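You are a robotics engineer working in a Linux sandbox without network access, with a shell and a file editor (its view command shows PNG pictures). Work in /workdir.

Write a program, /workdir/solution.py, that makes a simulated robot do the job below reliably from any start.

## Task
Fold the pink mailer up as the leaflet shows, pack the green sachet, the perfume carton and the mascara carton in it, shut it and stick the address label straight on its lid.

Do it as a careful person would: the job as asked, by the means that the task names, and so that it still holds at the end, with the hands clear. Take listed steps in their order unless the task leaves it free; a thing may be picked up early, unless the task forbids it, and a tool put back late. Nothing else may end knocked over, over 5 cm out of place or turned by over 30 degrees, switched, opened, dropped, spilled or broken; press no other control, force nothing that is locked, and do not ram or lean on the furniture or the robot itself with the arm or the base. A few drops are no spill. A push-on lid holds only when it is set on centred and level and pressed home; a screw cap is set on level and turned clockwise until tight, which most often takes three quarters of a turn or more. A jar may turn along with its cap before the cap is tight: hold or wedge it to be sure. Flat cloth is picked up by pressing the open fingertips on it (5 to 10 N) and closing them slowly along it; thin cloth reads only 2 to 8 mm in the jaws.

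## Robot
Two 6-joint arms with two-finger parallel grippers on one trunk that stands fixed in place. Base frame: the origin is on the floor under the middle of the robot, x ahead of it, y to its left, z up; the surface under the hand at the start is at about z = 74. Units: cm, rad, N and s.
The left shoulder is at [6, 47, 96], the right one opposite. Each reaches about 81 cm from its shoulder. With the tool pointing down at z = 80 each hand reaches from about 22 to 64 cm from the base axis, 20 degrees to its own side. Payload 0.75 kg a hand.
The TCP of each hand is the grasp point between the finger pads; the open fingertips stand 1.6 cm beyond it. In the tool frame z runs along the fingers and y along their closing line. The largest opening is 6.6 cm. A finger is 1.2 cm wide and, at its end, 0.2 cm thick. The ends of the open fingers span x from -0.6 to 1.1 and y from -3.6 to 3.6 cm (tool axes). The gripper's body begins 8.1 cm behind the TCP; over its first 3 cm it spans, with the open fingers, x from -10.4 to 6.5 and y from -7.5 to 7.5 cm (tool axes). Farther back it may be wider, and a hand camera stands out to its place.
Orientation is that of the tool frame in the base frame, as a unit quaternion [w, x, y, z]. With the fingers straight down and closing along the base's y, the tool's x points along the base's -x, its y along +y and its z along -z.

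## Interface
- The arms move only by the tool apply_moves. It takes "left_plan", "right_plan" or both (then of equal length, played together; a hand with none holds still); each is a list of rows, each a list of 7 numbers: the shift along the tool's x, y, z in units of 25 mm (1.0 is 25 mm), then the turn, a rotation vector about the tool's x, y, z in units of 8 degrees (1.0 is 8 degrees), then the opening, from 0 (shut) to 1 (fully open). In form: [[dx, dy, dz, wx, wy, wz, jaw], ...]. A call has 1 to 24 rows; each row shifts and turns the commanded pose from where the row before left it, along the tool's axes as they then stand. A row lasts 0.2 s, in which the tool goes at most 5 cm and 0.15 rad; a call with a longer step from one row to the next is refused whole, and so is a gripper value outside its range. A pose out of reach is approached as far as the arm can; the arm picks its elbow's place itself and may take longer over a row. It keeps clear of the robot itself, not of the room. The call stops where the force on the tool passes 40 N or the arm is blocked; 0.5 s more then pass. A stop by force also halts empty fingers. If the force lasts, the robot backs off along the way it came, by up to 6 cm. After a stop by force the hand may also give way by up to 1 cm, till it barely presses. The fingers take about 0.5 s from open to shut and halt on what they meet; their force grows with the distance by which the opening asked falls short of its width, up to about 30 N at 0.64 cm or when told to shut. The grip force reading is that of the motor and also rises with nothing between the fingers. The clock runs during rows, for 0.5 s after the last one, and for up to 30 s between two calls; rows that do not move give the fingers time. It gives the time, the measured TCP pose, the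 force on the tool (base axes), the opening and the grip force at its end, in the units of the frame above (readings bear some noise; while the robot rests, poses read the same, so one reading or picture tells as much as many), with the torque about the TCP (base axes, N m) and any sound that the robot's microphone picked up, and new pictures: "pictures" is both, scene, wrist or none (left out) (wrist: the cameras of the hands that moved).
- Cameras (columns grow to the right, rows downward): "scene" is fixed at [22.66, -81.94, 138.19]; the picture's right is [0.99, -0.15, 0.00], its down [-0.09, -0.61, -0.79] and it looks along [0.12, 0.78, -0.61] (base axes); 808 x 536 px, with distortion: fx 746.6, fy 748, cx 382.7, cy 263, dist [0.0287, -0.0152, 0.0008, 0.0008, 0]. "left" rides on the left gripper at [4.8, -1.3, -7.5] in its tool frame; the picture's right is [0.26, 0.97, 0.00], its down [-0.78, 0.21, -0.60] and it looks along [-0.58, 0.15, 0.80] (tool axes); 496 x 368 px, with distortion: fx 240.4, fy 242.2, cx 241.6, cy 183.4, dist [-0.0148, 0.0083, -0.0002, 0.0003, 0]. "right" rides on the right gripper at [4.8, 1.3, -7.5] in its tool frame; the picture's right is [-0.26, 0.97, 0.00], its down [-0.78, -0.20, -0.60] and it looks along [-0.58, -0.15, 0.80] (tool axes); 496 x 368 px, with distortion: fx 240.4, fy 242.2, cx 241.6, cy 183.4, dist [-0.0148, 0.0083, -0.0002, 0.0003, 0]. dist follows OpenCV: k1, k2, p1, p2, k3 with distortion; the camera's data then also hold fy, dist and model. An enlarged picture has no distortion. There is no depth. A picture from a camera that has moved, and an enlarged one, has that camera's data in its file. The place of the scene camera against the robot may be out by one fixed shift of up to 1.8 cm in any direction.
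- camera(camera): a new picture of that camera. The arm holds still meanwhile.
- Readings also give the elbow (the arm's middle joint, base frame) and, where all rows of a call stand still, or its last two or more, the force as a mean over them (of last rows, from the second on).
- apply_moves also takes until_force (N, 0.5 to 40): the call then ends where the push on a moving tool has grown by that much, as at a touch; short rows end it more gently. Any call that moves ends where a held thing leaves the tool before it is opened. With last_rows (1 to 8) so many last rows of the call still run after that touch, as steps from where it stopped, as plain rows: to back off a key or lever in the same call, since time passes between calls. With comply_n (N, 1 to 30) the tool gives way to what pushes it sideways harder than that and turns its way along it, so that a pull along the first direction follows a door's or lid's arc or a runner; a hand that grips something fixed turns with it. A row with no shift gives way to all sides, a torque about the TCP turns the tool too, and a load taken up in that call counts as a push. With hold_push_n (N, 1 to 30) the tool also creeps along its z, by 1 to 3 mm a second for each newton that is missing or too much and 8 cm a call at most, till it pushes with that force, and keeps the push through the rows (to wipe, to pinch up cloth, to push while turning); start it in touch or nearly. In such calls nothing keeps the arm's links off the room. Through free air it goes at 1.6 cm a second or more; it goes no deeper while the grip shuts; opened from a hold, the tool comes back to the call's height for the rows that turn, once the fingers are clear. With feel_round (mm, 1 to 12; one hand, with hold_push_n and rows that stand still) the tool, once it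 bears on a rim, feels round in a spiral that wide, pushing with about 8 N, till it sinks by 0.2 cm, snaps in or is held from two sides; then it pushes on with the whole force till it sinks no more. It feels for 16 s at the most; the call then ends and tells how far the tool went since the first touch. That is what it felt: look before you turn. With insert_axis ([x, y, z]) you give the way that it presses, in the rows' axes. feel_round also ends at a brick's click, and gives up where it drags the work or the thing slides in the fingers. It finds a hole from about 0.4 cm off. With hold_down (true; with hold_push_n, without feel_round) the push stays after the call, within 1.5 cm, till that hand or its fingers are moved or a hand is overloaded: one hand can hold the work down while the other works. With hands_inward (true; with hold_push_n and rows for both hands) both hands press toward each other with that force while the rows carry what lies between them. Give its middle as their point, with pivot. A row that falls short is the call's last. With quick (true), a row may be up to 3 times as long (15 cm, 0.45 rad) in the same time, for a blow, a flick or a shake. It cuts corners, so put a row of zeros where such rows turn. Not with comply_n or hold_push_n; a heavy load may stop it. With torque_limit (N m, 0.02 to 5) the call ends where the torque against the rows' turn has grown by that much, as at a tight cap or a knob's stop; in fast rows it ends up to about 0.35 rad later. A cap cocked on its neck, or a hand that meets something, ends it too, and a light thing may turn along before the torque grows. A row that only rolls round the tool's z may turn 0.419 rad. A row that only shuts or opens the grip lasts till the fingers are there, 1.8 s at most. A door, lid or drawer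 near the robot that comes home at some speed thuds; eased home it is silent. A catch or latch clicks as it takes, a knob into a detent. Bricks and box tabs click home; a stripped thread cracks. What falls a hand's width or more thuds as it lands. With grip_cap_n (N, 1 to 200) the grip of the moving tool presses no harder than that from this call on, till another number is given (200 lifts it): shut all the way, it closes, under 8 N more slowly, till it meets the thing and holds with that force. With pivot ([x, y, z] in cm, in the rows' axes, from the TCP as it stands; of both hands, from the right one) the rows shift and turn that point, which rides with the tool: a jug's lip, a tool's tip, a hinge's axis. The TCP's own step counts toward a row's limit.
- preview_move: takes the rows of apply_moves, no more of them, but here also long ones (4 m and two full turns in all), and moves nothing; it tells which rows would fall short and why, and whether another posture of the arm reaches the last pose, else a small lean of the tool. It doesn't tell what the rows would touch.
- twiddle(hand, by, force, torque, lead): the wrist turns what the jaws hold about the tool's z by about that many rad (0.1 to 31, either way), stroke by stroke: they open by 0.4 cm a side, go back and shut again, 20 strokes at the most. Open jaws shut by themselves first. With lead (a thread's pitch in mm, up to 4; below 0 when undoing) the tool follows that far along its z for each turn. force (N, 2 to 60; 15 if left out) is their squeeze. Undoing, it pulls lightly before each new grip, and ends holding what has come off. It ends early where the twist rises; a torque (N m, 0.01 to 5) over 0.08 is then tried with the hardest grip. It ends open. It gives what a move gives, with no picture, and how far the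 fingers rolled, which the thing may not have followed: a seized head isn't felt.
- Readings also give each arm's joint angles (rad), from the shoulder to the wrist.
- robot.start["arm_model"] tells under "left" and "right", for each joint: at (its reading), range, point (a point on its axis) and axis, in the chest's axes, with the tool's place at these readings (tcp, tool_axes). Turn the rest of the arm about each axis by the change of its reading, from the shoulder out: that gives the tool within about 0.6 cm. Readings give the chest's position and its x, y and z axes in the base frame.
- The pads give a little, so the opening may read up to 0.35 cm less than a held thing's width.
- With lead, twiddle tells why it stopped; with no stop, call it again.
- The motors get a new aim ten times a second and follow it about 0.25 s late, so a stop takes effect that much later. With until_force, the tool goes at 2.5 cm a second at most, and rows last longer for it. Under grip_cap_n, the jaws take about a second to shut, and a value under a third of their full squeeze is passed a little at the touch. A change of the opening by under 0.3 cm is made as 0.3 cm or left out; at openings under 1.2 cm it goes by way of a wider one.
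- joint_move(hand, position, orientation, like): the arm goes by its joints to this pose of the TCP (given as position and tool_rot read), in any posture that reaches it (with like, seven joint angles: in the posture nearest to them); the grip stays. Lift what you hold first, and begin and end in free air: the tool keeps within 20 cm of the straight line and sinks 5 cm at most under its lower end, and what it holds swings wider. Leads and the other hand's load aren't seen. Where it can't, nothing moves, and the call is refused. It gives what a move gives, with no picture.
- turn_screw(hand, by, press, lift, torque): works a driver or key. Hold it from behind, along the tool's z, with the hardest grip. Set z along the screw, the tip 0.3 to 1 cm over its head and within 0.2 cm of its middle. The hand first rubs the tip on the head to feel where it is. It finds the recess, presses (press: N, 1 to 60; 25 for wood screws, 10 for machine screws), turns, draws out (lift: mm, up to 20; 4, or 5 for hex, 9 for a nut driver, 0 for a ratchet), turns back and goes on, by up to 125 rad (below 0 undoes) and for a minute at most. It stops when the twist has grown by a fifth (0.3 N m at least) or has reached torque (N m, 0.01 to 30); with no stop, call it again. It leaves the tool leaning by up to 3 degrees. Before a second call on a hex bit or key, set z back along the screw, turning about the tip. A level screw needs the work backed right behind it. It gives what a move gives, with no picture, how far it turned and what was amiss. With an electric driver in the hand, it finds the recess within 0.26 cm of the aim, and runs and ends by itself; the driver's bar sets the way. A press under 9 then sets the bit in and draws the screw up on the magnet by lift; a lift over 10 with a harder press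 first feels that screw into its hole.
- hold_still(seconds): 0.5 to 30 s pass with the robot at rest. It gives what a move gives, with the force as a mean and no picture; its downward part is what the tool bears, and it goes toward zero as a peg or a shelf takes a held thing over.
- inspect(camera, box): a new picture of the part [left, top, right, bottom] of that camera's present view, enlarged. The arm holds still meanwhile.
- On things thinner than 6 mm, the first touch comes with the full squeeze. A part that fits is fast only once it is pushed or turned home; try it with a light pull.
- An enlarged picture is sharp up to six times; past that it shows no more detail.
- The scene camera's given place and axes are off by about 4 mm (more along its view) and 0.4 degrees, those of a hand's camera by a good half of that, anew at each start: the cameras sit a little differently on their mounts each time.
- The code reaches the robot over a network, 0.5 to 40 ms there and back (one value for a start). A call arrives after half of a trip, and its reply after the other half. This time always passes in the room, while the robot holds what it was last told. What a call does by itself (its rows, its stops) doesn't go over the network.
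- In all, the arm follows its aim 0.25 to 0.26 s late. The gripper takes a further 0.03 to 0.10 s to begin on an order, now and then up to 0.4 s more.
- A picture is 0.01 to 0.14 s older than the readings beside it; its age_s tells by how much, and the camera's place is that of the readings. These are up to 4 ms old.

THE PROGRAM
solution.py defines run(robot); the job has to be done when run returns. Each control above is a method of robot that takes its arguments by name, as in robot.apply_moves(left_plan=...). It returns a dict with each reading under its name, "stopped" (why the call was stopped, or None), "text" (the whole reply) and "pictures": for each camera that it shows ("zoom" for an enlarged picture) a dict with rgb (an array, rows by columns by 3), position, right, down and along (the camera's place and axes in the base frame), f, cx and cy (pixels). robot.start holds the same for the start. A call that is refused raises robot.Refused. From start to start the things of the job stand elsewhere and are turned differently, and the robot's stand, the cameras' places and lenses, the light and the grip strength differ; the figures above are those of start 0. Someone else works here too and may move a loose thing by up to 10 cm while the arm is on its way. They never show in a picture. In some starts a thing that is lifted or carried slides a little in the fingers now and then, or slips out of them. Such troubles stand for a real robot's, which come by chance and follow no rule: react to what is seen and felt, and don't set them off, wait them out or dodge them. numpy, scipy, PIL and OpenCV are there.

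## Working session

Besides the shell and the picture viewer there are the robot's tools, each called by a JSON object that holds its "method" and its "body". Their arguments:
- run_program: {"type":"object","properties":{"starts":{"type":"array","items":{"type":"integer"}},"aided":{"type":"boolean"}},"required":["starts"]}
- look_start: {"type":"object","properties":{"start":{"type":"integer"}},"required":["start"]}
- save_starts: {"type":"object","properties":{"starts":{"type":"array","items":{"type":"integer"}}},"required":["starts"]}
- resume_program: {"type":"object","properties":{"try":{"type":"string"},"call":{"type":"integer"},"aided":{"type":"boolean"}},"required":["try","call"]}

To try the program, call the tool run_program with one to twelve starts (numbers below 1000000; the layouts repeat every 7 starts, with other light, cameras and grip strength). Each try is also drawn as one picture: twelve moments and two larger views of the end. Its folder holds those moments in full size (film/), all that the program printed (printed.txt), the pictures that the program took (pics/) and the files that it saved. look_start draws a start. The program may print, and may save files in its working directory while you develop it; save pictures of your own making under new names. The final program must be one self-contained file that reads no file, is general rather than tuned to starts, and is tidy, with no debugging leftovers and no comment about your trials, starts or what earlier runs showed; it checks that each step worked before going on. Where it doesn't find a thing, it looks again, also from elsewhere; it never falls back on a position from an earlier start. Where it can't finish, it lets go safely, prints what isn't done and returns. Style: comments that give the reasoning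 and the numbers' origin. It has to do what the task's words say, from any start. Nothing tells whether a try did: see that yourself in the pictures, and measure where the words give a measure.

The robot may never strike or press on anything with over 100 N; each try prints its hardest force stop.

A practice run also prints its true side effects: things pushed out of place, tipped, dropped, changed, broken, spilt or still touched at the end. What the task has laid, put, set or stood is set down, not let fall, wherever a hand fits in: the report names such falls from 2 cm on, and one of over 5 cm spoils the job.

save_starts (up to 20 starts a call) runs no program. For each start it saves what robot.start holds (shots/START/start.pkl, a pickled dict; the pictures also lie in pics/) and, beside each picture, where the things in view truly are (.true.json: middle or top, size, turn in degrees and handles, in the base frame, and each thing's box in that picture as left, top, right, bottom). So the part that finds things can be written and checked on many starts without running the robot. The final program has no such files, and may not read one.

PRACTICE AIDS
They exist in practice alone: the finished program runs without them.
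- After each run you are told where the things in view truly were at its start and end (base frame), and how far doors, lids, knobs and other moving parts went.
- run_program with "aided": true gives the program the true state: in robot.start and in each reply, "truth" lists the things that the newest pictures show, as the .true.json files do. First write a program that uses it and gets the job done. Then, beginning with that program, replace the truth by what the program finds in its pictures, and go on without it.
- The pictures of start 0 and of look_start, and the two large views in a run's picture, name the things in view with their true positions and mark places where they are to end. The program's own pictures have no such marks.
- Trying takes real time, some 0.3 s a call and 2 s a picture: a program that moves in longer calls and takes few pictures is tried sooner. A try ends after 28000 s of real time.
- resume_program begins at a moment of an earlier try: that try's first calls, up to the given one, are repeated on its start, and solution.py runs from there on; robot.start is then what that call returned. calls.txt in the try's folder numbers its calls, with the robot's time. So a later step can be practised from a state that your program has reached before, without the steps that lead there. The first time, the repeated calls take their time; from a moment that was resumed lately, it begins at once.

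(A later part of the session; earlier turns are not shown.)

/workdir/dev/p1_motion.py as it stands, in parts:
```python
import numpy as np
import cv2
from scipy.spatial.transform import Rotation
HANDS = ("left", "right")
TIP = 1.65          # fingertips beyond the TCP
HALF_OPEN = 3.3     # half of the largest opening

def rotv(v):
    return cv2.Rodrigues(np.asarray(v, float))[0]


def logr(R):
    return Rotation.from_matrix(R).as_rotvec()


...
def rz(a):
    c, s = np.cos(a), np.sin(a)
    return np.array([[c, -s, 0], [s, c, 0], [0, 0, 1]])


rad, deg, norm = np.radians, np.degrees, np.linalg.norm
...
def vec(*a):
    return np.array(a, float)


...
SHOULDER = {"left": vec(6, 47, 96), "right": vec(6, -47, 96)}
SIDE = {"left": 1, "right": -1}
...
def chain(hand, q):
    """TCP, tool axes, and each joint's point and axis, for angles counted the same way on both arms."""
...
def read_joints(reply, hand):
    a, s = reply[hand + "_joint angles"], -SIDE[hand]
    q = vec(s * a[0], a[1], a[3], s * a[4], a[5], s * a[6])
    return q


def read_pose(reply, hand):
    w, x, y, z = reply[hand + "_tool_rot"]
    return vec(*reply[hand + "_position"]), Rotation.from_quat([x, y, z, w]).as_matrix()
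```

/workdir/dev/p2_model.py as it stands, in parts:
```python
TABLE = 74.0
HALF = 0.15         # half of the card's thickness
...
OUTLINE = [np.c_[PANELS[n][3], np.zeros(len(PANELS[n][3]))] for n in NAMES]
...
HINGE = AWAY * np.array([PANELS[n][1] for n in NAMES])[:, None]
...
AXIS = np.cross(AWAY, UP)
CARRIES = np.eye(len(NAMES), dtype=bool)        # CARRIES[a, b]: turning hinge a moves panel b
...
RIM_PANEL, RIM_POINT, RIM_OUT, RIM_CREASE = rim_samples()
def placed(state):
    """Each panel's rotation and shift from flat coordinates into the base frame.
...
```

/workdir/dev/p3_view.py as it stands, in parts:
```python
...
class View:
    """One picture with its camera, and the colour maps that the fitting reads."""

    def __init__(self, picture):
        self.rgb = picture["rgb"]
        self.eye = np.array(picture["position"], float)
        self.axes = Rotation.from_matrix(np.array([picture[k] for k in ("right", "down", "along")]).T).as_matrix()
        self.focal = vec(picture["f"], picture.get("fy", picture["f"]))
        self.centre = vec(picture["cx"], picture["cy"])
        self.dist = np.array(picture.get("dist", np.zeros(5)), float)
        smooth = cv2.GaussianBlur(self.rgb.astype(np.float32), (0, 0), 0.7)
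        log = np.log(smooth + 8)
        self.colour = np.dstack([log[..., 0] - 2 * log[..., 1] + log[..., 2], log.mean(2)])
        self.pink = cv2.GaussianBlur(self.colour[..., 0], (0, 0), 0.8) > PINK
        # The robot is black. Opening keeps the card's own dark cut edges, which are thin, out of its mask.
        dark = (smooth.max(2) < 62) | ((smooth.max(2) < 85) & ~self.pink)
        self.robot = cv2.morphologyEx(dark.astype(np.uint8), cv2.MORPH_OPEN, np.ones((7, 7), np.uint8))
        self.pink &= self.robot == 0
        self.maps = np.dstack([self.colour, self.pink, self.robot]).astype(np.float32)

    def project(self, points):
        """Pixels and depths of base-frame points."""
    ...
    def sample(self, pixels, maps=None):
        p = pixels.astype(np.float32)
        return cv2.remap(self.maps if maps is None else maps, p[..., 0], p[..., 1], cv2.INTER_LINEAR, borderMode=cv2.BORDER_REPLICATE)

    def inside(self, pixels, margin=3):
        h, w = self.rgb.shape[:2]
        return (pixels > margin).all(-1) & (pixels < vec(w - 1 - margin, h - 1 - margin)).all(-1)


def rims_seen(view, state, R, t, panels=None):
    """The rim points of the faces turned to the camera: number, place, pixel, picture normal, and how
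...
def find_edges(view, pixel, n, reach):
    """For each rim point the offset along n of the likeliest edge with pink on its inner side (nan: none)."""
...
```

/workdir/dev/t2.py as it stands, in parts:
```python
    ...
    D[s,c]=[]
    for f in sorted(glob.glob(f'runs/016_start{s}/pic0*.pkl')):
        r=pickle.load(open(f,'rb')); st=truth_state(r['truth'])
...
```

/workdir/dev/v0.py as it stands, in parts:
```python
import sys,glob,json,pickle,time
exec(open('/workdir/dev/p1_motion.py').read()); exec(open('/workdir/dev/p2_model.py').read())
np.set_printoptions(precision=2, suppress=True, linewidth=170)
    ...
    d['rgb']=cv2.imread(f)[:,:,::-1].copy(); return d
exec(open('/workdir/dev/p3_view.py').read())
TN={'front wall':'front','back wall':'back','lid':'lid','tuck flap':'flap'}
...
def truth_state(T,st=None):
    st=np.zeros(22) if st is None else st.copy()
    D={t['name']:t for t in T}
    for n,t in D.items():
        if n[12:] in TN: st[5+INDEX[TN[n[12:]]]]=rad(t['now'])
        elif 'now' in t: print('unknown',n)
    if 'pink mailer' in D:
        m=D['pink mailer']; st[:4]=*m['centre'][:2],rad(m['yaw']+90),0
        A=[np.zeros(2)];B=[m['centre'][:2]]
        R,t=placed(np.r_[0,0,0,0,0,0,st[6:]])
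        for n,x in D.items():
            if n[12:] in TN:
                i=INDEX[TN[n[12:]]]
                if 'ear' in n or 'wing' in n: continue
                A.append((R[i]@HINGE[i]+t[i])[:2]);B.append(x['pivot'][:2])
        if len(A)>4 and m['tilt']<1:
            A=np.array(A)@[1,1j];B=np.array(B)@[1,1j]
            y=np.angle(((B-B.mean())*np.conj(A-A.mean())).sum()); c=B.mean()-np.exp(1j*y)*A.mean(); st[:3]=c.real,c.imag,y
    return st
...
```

View /workdir/dev/m.png

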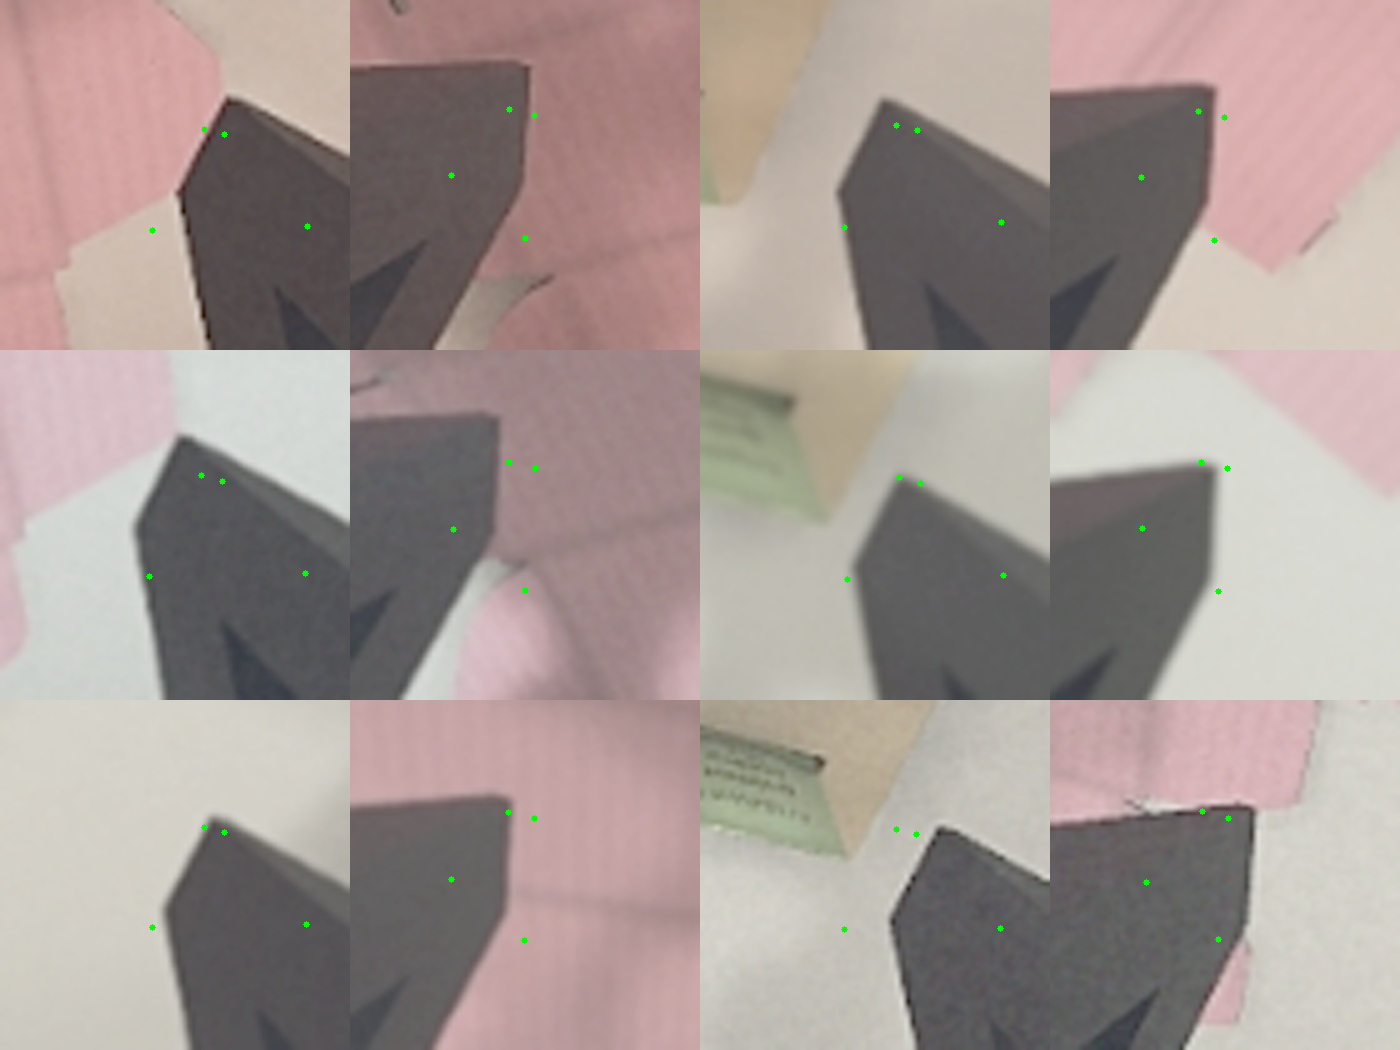

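```bash
cd /workdir && cat > dev/t5.py <<'E'
exec(open('/workdir/dev/v0.py').read())
from scipy.optimize import least_squares
# noise of readings
E=[]
for f in sorted(glob.glob('runs/016_start*/pic0*.pkl')):
    r=pickle.load(open(f,'rb'))
    for c in HANDS:
        p,R=read_pose(r,c); p1,R1,_,_=chain(c,read_joints(r,c)); v=r['pictures'][c]; m=vec(1,SIDE[c],1)
        A=np.array([v[k] for k in('right','down','along')]).T
        E.append(np.r_[p-p1,deg(logr(R@R1.T)),R1.T@(v['position']-p1)*m,R.T@(v['position']-p)*m])
E=np.array(E); print(E.mean(0).round(3),E.std(0).round(3))
# finger outline
V=[]
for s in range(14):
    r=pickle.load(open(f'shots/{s}/start.pkl','rb'))
    for c in HANDS:
        v=View(r['pictures'][c]); p,R=read_pose(r,c); v.e0=vec(4.78,-1.28*SIDE[c],-7.55); v.A0=R.T@v.axes; v.c=c; V.append(v)
        v.g=cv2.GaussianBlur(v.rgb.astype(np.float32).mean(2),(0,0),1.0)
# far finger (y*SIDE>0), near finger; points: back along +x edge, tip corner +x, tip corner -x, back along -x edge
F=np.array([[[1.25,3.6,-1],[.8,3.3,1.62],[-.3,3.3,1.62],[-.9,3.45,-1]],[[1.25,-4.6,-1],[.8,-3.35,1.62],[-.3,-3.3,1.62],[-.9,-3.45,-1]]])
def samples(F,c):
    P=[];T=[];W=[]
    for f in range(2):
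        for k in range(3):
            for t in np.linspace(.25,.75,4) if k==1 else np.linspace(.15,.85,8):
                P.append(F[f,k]*(1-t)+F[f,k+1]*t);T.append(F[f,k+1]-F[f,k]);W.append(1-2*f)
    m=vec(1,SIDE[c],1); return np.array(P)*m,np.array(T)*m,np.array(W)*SIDE[c]
def geo(v,F,x):
    v.eye=v.e0+x[:3]; v.axes=rotv(x[3:])@v.A0
    P,T,W=samples(F,v.c); px,_=v.project(P); d=v.project(P+.01*T)[0]-px; d/=norm(d,axis=1)[:,None]
    return px,d[:,::-1]*vec(-1,1)*W[:,None]
X=np.zeros((len(V),6)); sd=vec(.2,.2,.2,.004,.004,.004)
for reach in (16,10,5,3,3):
    obs=[]
    for v,x in zip(V,X):
        px,n=geo(v,F,x); st=np.arange(-reach,reach+.01,.25)
        g=v.sample(px[:,None]+st[:,None]*n[:,None],v.g); d=g[:,8:]-g[:,:-8]; k=d.argmax(1)
        obs.append((px+st[4:-4][k][:,None]*n,d.max(1)>12))
    def un(z):
        G=F.copy(); G[:,:,:2]=z[:16].reshape(2,4,2); return G,z[16:].reshape(-1,6)*sd
    def res(z):
        G,X=un(z); out=[z[16:],(G-F).ravel()*3]
        for v,x,(o,ok) in zip(V,X,obs):
            px,n=geo(v,G,x); out.append(((o-px)*n).sum(1)*ok*1.5)
        return np.concatenate(out)
    f=least_squares(res,np.r_[F[:,:,:2].ravel(),(X/sd).ravel()],loss='soft_l1',max_nfev=8); F,X=un(f.x)
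    print(reach,np.median(abs(f.fun[200:]))/1.5,np.mean([o[1].mean() for o in obs]))
print(F.round(2).tolist()); print(X[:,:3].std(0),deg(X[:,3:].std(0)),X[0::2].mean(0),X[1::2].mean(0)); print(X[[4,5,12,13],:3])
E
python dev/t5.py
```

```text
[-0.    0.    0.   -0.01 -0.02 -0.    4.79 -1.29 -7.56  4.78 -1.28 -7.57] [0.03 0.03 0.04 0.06 0.07 0.07 0.04 0.04 0.04 0.03 0.03 0.03]
16 0.3947515518226125 0.9892857142857141
10 0.19023177468251998 0.9883928571428572
5 0.14477377778586709 0.9830357142857143
3 0.1410084575283407 0.98125
3 0.14548402081677128 0.9812500000000001
[[[1.43, 4.27, -1.0], [0.88, 3.22, 1.62], [-0.14, 3.22, 1.62], [-0.73, 3.24, -1.0]], [[1.43, -4.47, -1.0], [0.91, -3.36, 1.62], [-0.15, -3.35, 1.62], [-1.01, -3.58, -1.0]]]
[0.19 0.11 0.24] [0.09 0.04 0.13] [ 0.02  0.04 -0.01 -0.   -0.    0.  ] [-0.01  0.05  0.04 -0.    0.   -0.  ]
[[ 0.05  0.06  0.19]
 [ 0.11  0.34  0.17]
 [-0.12  0.12  0.07]
 [-0.07  0.04  0.03]]
```

```bash
cd /workdir
python - <<'E'
s=open('dev/p1_motion.py').read()
s=s.replace('''TIP = 1.65          # fingertips beyond the TCP
''','''TIP = np.array([0.33, 0, 1.65])     # midway between the fingertips, in the tool frame
''')
s=s.replace('''    q = vec(s * a[0], a[1], a[3], s * a[4], a[5], s * a[6])
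    return q''','''    return vec(s * a[0], a[1], a[3], s * a[4], a[5], s * a[6])''')
open('dev/p1_motion.py','w').write(s)
E
cat > dev/p4_belief.py <<'E'


# What is estimated: the mailer's state, the scene camera's offset, and for each arm six joint
# offsets, its mount on the stand and its camera's mount on the gripper.
BOX, SCENE = slice(0, 22), slice(22, 28)
ARM = {"left": slice(28, 46), "right": slice(46, 64)}
SIZE = 64
ARM_SPREAD = np.r_[rad([1.0, 0.4, 0.4, 3, 3, 3]), 0.7, 0.4, 0.3, rad([0.35, 0.35, 0.1]), [0.2] * 3, rad([0.15] * 3)]
SCENE_SPREAD = np.r_[[1.2] * 3, rad([0.4] * 3)]
SHOT_SPREAD = np.r_[[0.06] * 3, rad([0.12] * 3)]    # noise of the readings that place one picture
# Outline of the left hand's open fingertips as its camera sees them (the right hand's is its mirror image).
FINGER_OUTLINE = np.array([[[1.38, 4.27, -0.97], [0.83, 3.22, 1.65], [-0.19, 3.22, 1.65], [-0.78, 3.24, -0.97]],
                           [[-1.06, -3.58, -0.97], [-0.2, -3.35, 1.65], [0.86, -3.36, 1.65], [1.38, -4.47, -0.97]]])


def true_chain(hand, q, x):
    """chain() with the arm's estimated errors."""
    e = x[ARM[hand]]
    p, R, points, axes = chain(hand, q + e[:6])
    B, S = rotv(e[9:12]), SHOULDER[hand]
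    return S + e[6:9] + B @ (p - S), B @ R, S + e[6:9] + (points - S) @ B.T, axes @ B.T


def aim(view, x, jitter=np.zeros(6)):
    """Put the view's camera where the estimate x has it; gives how its shift and turn depend on x."""
    J = np.zeros((6, SIZE))
    if view.hand is None:
        eye, axes = view.given[0] + x[SCENE][:3], rotv(x[SCENE][3:]) @ view.given[1]
        J[:, SCENE] = np.eye(6)
    else:
        p0, R0 = chain(view.hand, view.q)[:2]
        p, R, points, spin = true_chain(view.hand, view.q, x)
        mount = x[ARM[view.hand]][12:]
        eye = p + R @ ((view.given[0] - p0) @ R0 + mount[:3])
        axes = R @ rotv(mount[3:]) @ R0.T @ view.given[1]
        I, O = np.eye(3), np.zeros((3, 3))
        J[:, ARM[view.hand]] = np.block([[np.cross(spin, eye - points).T, I, np.cross(I, eye - points[0]).T, R, O],
                                         [spin.T, O, I, O, R]])
    view.eye, view.axes = eye + jitter[:3], rotv(jitter[3:]) @ axes
    return J


def solve_robustly(J, r, sigma, tolerance, info, pull):
    """A least-squares step that heeds the prior (info, pull) and discounts residuals beyond the tolerance."""
    step = np.zeros(len(pull))
    for _ in range(4):
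        w = 1 / (sigma ** 2 * (1 + ((r - J @ step) / tolerance) ** 2) ** 2)
        H = J.T @ (J * w[:, None]) + info
        step = np.linalg.solve(H, J.T @ (w * r) + info @ pull)
    return step, H


class Belief:
    """Mean and covariance of all that is estimated, updated from the card's edges in the pictures."""

    def __init__(self):
        self.x = np.zeros(SIZE)
        flat = np.r_[10, 10, 1, 0.01, 1e-4, 1e-4, [1e-3] * 16]
        self.cov = np.diag(np.r_[flat, SCENE_SPREAD, ARM_SPREAD, ARM_SPREAD] ** 2)

    def sight_fingers(self, view):
        """The open fingertips show how the camera sits on the gripper."""
        a, b = FINGER_OUTLINE[:, :-1].reshape(-1, 1, 3), FINGER_OUTLINE[:, 1:].reshape(-1, 1, 3)
        mirror = vec(1, SIDE[view.hand], 1)
        points = (a + (b - a) * np.linspace(0.2, 0.8, 6)[:, None]).reshape(-1, 3) * mirror
        along = np.repeat((b - a)[:, 0], 6, 0) * mirror
        grey = cv2.GaussianBlur(view.rgb.astype(np.float32).mean(2), (0, 0), 1.0)
        info, x = np.linalg.inv(self.cov), self.x.copy()
        mount = slice(ARM[view.hand].stop - 6, ARM[view.hand].stop)
        for reach in (16, 10, 5, 3):
            aim(view, x)
            p, R = true_chain(view.hand, view.q, x)[:2]
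            P = p + points @ R.T
            pixel, depth = view.project(P)
            plane = np.cross(P - view.eye, along @ R.T) * SIDE[view.hand]
            n = (plane @ view.axes)[:, :2]
            size = norm(n, axis=1)[:, None]
            g = plane / size * (view.focal[0] / depth)[:, None]
            steps = np.arange(-reach, reach + 0.1, 0.25)
            seen = view.sample(pixel[:, None] + steps[:, None] * (n / size)[:, None], grey)
            rise = seen[:, 8:] - seen[:, :-8]
            ok = rise.max(1) > 12
            J = np.zeros((ok.sum(), SIZE))
            J[:, mount] = -np.c_[g @ R, np.cross(P - view.eye, g) @ R][ok]
            step, H = solve_robustly(J, steps[4:-4][rise.argmax(1)][ok], 2.0, reach, info, self.x - x)
            x += step
        self.x, self.cov = x, np.linalg.inv(H)

    def fit(self, views, guess=None, jitters=None, reaches=(0.8, 0.6, 0.4, 0.3, 0.2, 0.2)):
        """Gauss-Newton on the rims from the guess on; reaches (cm) is how far each round looks for an edge."""
        total = SIZE + 6 * len(views)
        info = np.diag(np.r_[np.zeros(SIZE), np.concatenate([v.spread for v in views]) ** -2.0])
        info[:SIZE, :SIZE] = np.linalg.inv(self.cov)
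        prior = np.r_[self.x, np.zeros(total - SIZE)]
        x = prior.copy()
        if guess is not None:
            x[:SIZE] = guess
        if jitters is not None:
            x[SIZE:] = np.ravel(jitters)
        for reach in reaches:
            R, t = placed(x[BOX])
            spin, pivot = np.einsum("nij,nj->ni", R, AXIS)[1:], (np.einsum("nij,nj->ni", R, HINGE) + t)[1:]
            rows = []
            for number, view in enumerate(views):
                own = slice(SIZE + 6 * number, SIZE + 6 * number + 6)
                camera = aim(view, x[:SIZE], x[own])
                k, P, pixel, n, g = rims_seen(view, x[BOX], R, t)
                if len(k) == 0:
                    continue
                scale = view.focal[0] / norm(P - view.eye, axis=1)
                span = np.clip(reach * scale, 2.5, 30)
                offset = find_edges(view, pixel, n, span)[0]
                ok = ~np.isnan(offset)
                k, P, g, scale, span, offset = (a[ok] for a in (k, P, g, scale, span, offset))
                J = np.zeros((len(k), total))
                J[:, own] = -np.c_[g, np.cross(P - view.eye, g)]
                J[:, :SIZE] = J[:, own] @ camera
                turn = np.cross(P - t[0], g)
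                J[:, :6] = np.c_[g[:, :2], turn[:, 2], g[:, 2], turn[:, :2]]
                J[:, 6:22] = (np.cross(P, g) @ spin.T - g @ np.cross(spin, pivot).T) * CARRIES[1:, RIM_PANEL[k]].T
                # Neighbouring points share their errors, so each counts as several times less sure than it is.
                rows.append((J, offset, np.hypot(1.2, 0.08 * scale) * np.where(RIM_CREASE[k] > 0, 2, 1), 0.6 * span))
            if not rows:
                return self.x, self.cov
            step, H = solve_robustly(*(np.concatenate(column) for column in zip(*rows)), info, prior - x)
            x += step
        return x[:SIZE], np.linalg.inv(H)[:SIZE, :SIZE]

    def swivel(self, view, x, limit=9):
        """The turn of a camera that best lays the model's outline on the pink region."""
        aim(view, x)
        P, _, n = rims_seen(view, x[BOX], *placed(x[BOX]))[1:4]
        evidence = cv2.GaussianBlur(view.evidence, (0, 0), 3)
        start, best = view.axes, (0, np.zeros(3))
        if len(P) > 10:
            for turn in rad(list(product(np.arange(-limit, limit + 1), np.arange(-limit, limit + 1), (-6, -3, 0, 3, 6)))):
                view.axes = start @ rotv(turn)
                pixel = view.project(P)[0]
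                inner, outer = view.sample(np.array([pixel - 4 * n, pixel + 4 * n]), evidence)
                best = max(best, ((inner - outer)[view.inside(pixel)].sum(), start @ turn), key=lambda b: b[0])
        return np.r_[0, 0, 0, best[1]]

    def locate_flat(self, views):
        """Place and yaw of the flat blank: its shape is slid over the pink seen on the table's plane."""
        cell = 0.5
        xs, ys = np.arange(-10, 90, cell), np.arange(-55, 55, cell)
        grid = np.dstack([*np.meshgrid(xs, ys), np.full((len(ys), len(xs)), TABLE + 2 * HALF)])
        evidence = 0
        for view in views:
            aim(view, self.x)
            pixel, depth = view.project(grid)
            evidence = evidence + view.sample(pixel, view.evidence) * (view.inside(pixel) & (depth > 2))
        best = (-np.inf,)
        for yaw in rad(np.arange(-180, 180, 3)):
            shape = np.zeros((129, 129), np.float32)
            for outline in OUTLINE:
                cv2.fillPoly(shape, [np.round(((outline @ rz(yaw).T)[:, :2] / cell + 64) * 16).astype(np.int32)], 1, shift=4)
            _, score, _, (i, j) = cv2.minMaxLoc(cv2.filter2D(evidence.astype(np.float32), -1, shape, borderType=cv2.BORDER_CONSTANT))
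            best = max(best, (score, xs[i], ys[j], yaw))
        return best[0] * cell ** 2, vec(*best[1:])
E
python - <<'E'
s=open('/workdir/dev/p3_view.py').read()
s=s.replace('''    def __init__(self, picture):
        self.rgb''','''    def __init__(self, picture, hand=None, q=None):
        self.hand, self.q, self.spread = hand, q, SHOT_SPREAD * (1 if hand else 0.2)
        self.rgb''')
s=s.replace('''        self.focal = vec(''','''        self.given = self.eye, self.axes
        self.focal = vec(''')
s=s.replace('''        self.maps = np''','''        self.evidence = ((2.0 * self.pink - 1) * (self.robot == 0)).astype(np.float32)
        self.maps = np''')
open('/workdir/dev/p3_view.py','w').write(s)
s=open('/workdir/dev/p1_motion.py').read()
s=s.replace("import numpy as np\n","from itertools import product\n\nimport numpy as np\n")
open('/workdir/dev/p1_motion.py','w').write(s)
s=open('/workdir/dev/v0.py').read()
s=s.replace("exec(open('/workdir/dev/p3_view.py').read())","exec(open('/workdir/dev/p3_view.py').read()); exec(open('/workdir/dev/p4_belief.py').read())")
s+='''
def views_of(r,names=('scene','left','right')):
    return [View(p,*((c,read_joints(r,c)) if c in HANDS else ())) for c,p in r['pictures'].items() if c in names]
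'''
open('/workdir/dev/v0.py','w').write(s)
E
cat > dev/t6.py <<'E'
exec(open('/workdir/dev/v0.py').read())
def first(r):
    B=Belief(); V=views_of(r)
    for v in V:
        if v.hand: B.sight_fingers(v)
    sc,pose=B.locate_flat(V); B.x[:3]=pose
    jit=[B.swivel(v,B.x,9 if v.hand else 2) for v in V]
    B.x,B.cov=B.fit(V,None,jit,(1.5,1.2,1,.8,.6,.4,.3,.2,.2))
    return B,V,sc,pose
if __name__=='__main__':
  for s in range(14):
    r=pickle.load(open(f'shots/{s}/start.pkl','rb')); t0=time.time()
    st=truth_state(json.load(open(glob.glob(f'shots/{s}/pics/*scene*.true.json')[0]))['things'])
    B,V,sc,pose=first(r); u=vec(1,1,57.3); fr=[]
    for v in V:
        aim(v,B.x); k,P,px,n,g=rims_seen(v,B.x[BOX],*placed(B.x[BOX])); o,occ=find_edges(v,px,n,np.full(len(k),2.5)); fr.append((~np.isnan(o)).sum()/(~occ).sum())
    print(s,int(sc),(pose-st[:3])*u,(B.x[:3]-st[:3])*u,np.array(fr),B.x[ARM['left']][12:15],B.x[ARM['right']][12:15],'%.1fs'%(time.time()-t0))
E
python dev/t6.py
```

```text
0 2196 [-0.15  0.19 -0.93] [-0.43 -0.54 -0.47] [0.98 0.98 1.  ] [-0.22 -0.03  0.18] [ 0.09 -0.07 -0.2 ] 0.9s
1 1880 [ 0.95 -0.6   0.25] [ 0.66 -0.01 -0.41] [0.95 0.97 0.93] [-0.06  0.27 -0.05] [0.19 0.04 0.07] 0.9s
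2 1961 [-0.46 -1.49  0.89] [0.11 0.36 0.29] [0.93 0.98 0.98] [0.01 0.05 0.28] [0.04 0.26 0.18] 0.9s
3 2145 [-0.9   0.17 -2.54] [-0.45 -0.44 -0.16] [0.94 0.99 0.95] [-0.05 -0.09  0.24] [-0.28  0.23  0.31] 0.9s
4 2080 [-1.71  0.64  0.62] [-0.05  0.03 -0.26] [1.   0.94 0.99] [-0.15 -0.1   0.02] [-0.5   0.05  0.73] 0.9s
5 2089 [-0.09  1.13 -0.48] [-0.55  0.21  0.27] [0.99 0.74 0.96] [ 0.03 -0.26  0.25] [0.03 0.04 0.07] 0.9s
6 2073 [-0.06  0.65  0.81] [-0.01 -0.39  0.37] [0.96 0.97 0.98] [-0.12  0.06  0.13] [-0.12  0.05  0.08] 0.8s
7 2144 [ 0.35 -0.81 -0.93] [-0.45 -0.45 -0.62] [0.94 0.93 0.93] [ 0.21  0.08 -0.08] [ 0.1  -0.07 -0.38] 0.9s
8 1721 [-1.04  0.4   0.3 ] [-0.19 -0.2   0.07] [0.87 0.91 0.93] [-0.16  0.09  0.16] [-0.12 -0.13  0.  ] 0.9s
9 1888 [-0.97 -0.48  0.87] [0.45 0.26 0.21] [0.83 0.98 0.99] [-0.05 -0.09  0.16] [ 0.54  0.16 -0.37] 0.9s
10 2011 [-0.4  -0.82  0.4 ] [ 0.02 -0.19 -0.07] [0.97 0.99 0.98] [ 0.17 -0.   -0.09] [-0.18 -0.02 -0.08] 0.9s
11 2066 [1.29 0.14 0.52] [-0.43 -0.25 -0.38] [0.86 0.99 0.99] [-0.16  0.19 -0.13] [-0.12  0.13  0.29] 0.9s
12 1848 [ 0.41  0.14 -0.45] [-0.37  0.08  0.62] [0.92 0.99 0.98] [ 0.07  0.02 -0.19] [-0.08  0.01 -0.04] 0.9s
13 2323 [0.43 1.15 0.86] [-0.2  -0.26  0.41] [1.   1.   0.99] [ 0.21 -0.07  0.03] [-0.2   0.01  0.07] 1.1s
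```

```bash
cd /workdir && cat > dev/t7.py <<'E'
__name__='x'; exec(open('/workdir/dev/t6.py').read())
import copy
for s in (2,6):
    Rs=[pickle.load(open(f,'rb')) for f in sorted(glob.glob(f'runs/016_start{s}/pic0*.pkl'))]
    B0=first(pickle.load(open(f'shots/{s}/start.pkl','rb')))[0]
    def tips(B):
        R,t=placed(B.x[BOX]); out=[]
        for r in Rs:
            for h in HANDS:
                p,A=true_chain(h,read_joints(r,h),B.x)[:2]; out.append(R[0].T@(p+A@TIP-t[0]))
        return np.array(out)
    def seq(idx):
        B=copy.deepcopy(B0)
        for i in idx:
            V=views_of(Rs[i]); B.x,B.cov=B.fit(V,None,[B.swivel(v,B.x,4) for v in V])
        return B
    Bf=seq(range(16)); ref=tips(Bf); print(Bf.x[:3]-truth_state(Rs[0]['truth'])[:3])
    for h in HANDS: e=Bf.x[ARM[h]]; print(h,deg(e[:6]),e[6:9],deg(e[9:12]),e[12:15],deg(e[15:]))
    for idx in ([],[0],[4],[10],[4,10],[1,10],[4,7],[3,10],[4,1,10],[4,7,10,3]):
        d=tips(seq(idx))-ref; print(s,idx,'rms',np.sqrt((d**2).mean(0)),'max',abs(d).max(0))
    if s==2: pickle.dump(Bf,open('dev/Bf.pkl','wb'))
    # residual per segment
    acc={}
    for r in Rs:
        for v in views_of(r):
            aim(v,Bf.x); R,t=placed(Bf.x[BOX]); k,P,px,n,g=rims_seen(v,Bf.x[BOX],R,t); o,occ=find_edges(v,px,n,np.full(len(k),3.))
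            out=RIM_OUT[k]@R[0].T; gain=(g*out).sum(1); vis=((v.eye-P)*out).sum(1)>0
            for kk,oo,ga,vi in zip(k,o,gain,vis):
                if not np.isnan(oo) and ga>5:
                    nm=NAMES[RIM_PANEL[kk]]; sg=-1 if RIM_POINT[kk][1]<0 else 1
                    acc.setdefault((nm.replace('left ','').replace('right ',''),tuple((RIM_OUT[kk][:2]*vec(1,sg)).round(2)+0)),[]).append((oo/ga,vi))
    if s==6:
        for key in sorted(acc):
            a=np.array(acc[key]); print(key[0],np.array(key[1]),len(a),*['%.2f'%np.median(a[a[:,1]==b,0]) if (a[:,1]==b).sum()>3 else '-' for b in (0,1)],end=' | ')
E
python dev/t7.py
```

```text
[0.47 0.41 0.01]
left [-0.64 -0.13  0.16  3.73 -0.57 -1.64] [-0.07 -0.03 -0.17] [-0.16  0.24 -0.01] [-0.01  0.06  0.29] [-0.05 -0.    0.04]
right [ 0.63 -0.03 -0.11 -0.69 -3.58  0.04] [-0.43  0.12 -0.14] [0.39 0.43 0.01] [0.04 0.27 0.21] [-0.02  0.    0.03]
2 [] rms [0.61 0.29 0.18] max [1.12 0.51 0.31]
2 [0] rms [0.09 0.07 0.11] max [0.17 0.17 0.21]
2 [4] rms [0.18 0.11 0.06] max [0.31 0.3  0.14]
2 [10] rms [0.05 0.04 0.05] max [0.07 0.07 0.08]
2 [4, 10] rms [0.04 0.01 0.07] max [0.07 0.03 0.11]
2 [1, 10] rms [0.03 0.04 0.02] max [0.05 0.06 0.04]
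2 [4, 7] rms [0.05 0.03 0.05] max [0.09 0.05 0.08]
2 [3, 10] rms [0.03 0.03 0.06] max [0.06 0.06 0.1 ]
2 [4, 1, 10] rms [0.03 0.02 0.05] max [0.04 0.03 0.08]
2 [4, 7, 10, 3] rms [0.03 0.02 0.06] max [0.04 0.04 0.09]Traceback (most recent call last):
  File "/workdir/dev/t7.py", line 21, in <module>
    if s==2: pickle.dump(Bf,open('dev/Bf.pkl','wb'))
             ~~~~~~~~~~~^^^^^^^^^^^^^^^^^^^^^^^^^^^^
_pickle.PicklingError: Can't pickle <class 'x.Belief'>: import of module 'x' failed
```

```bash
cd /workdir && sed -i '/Bf.pkl/d; s/for idx in (.*):/for idx in ([],[1,10],[4,1,10]):/; s/for s in (2,6):/for s in (6,):/' dev/t7.py && python dev/t7.py; python - <<'E'
import json,glob,pickle,numpy as np
exec(open('/workdir/dev/v0.py').read())
import collections
acc=collections.defaultdict(list)
for f in glob.glob('shots/*/pics/*.true.json'):
    T=json.load(open(f))['things']
    if not any(t['name']=='pink mailer' for t in T): continue
    st=truth_state(T)
    for t in T:
        if 'pivot' in t:
            g=lambda p: abs((np.array(p[:2])-st[:2])@rz(st[2])[:2,:2])
            acc[t['name'].replace('left ','').replace('right ','')].append(np.r_[g(t['pivot']),g(t['centre'])])
for k in acc: print(k,len(acc[k]),np.mean(acc[k],0))
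E
```

```text
[ 0.2  -0.18  0.  ]
left [ 0.94  0.14  0.09 -2.38 -0.51  4.04] [-0.02  0.07 -0.03] [-0.31  0.05  0.01] [-0.14  0.08  0.17] [-0.14 -0.09  0.08]
right [ 0.92 -0.1   0.22 -2.74 -1.59  2.69] [-0.22 -0.01 -0.29] [0.23 0.03 0.01] [-0.14  0.05  0.08] [0.11 0.13 0.01]
6 [] rms [0.3  0.1  0.13] max [0.42 0.18 0.23]
6 [1, 10] rms [0.04 0.04 0.02] max [0.08 0.08 0.04]
6 [4, 1, 10] rms [0.03 0.02 0.05] max [0.05 0.05 0.08]
back [0. 1.] 75 -0.05 0.11 | back [1. 0.] 97 -0.15 - | back ear [-1.  0.] 480 -0.02 -0.08 | back ear [-0.71  0.71] 41 -0.09 -0.06 | back ear [0. 1.] 299 -0.03 -0.05 | back ear [0.88 0.48] 228 -0.00 - | back ear [1.   0.07] 287 -0.01 - | flap [0. 1.] 197 -0.07 0.07 | flap [0.26 0.97] 54 -0.05 0.00 | flap [0.71 0.71] 44 -0.06 - | flap [0.97 0.26] 26 -0.02 - | flap [1. 0.] 73 0.01 - | floor [-1.  0.] 116 0.01 0.05 | floor [ 0. -1.] 243 0.06 0.02 | floor [0. 1.] 266 0.03 0.03 | floor [1. 0.] 128 -0.06 -0.01 | front [-1.  0.] 212 -0.03 - | front [-0.96 -0.3 ] 11 0.02 - | front [-0.62 -0.78] 12 -0.01 0.16 | front [0. 1.] 31 -0.05 0.11 | front ear [-1.    0.07] 65 0.03 - | front ear [-0.88  0.48] 40 0.02 - | front ear [0. 1.] 67 -0.02 0.00 | front ear [0.71 0.71] 20 -0.22 -0.07 | front ear [1. 0.] 243 0.06 -0.01 | inner [-1.    0.05] 226 0.01 0.07 | inner [0. 1.] 152 -0.11 - | inner [1.   0.05] 417 0.01 0.08 | lid [0. 1.] 52 -0.01 0.18 | lid [1. 0.] 20 -0.08 - | outer [-1.  0.] 338 0.06 0.10 | outer [0. 1.] 36 0.06 0.08 | outer [1. 0.] 640 -0.01 -0.14 | top [-1.  0.] 21 0.03 - | top [1. 0.] 37 0.01 - | wing [-0.98  0.2 ] 49 - -0.06 | wing [-0.93  0.36] 96 0.01 0.02 | wing [-0.84  0.54] 91 0.01 0.06 | wing [-0.72  0.69] 140 -0.01 0.04 | wing [-0.6  0.8] 115 -0.03 0.03 | wing [-0.52  0.85] 69 -0.04 0.02 | wing [0. 1.] 191 -0.03 0.02 | wing [0.95 0.33] 258 0.13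 - | pink mailer inner wall 51 [ 0.02 16.32  0.03 19.42]
pink mailer wall top 60 [ 0.02 15.63  0.02 15.97]
pink mailer outer wall 69 [ 0.02  9.32  0.03 12.49]
pink mailer front ear 63 [ 8.87  8.99  8.66 11.5 ]
pink mailer back ear 51 [ 8.87  8.99  8.69 11.5 ]
pink mailer back wall 33 [5.66 0.01 8.82 0.02]
pink mailer front wall 33 [5.66 0.01 8.78 0.02]
pink mailer lid wing 21 [17.27  8.19 17.47 10.51]
pink mailer lid 9 [11.96  0.03 17.46  0.04]
```

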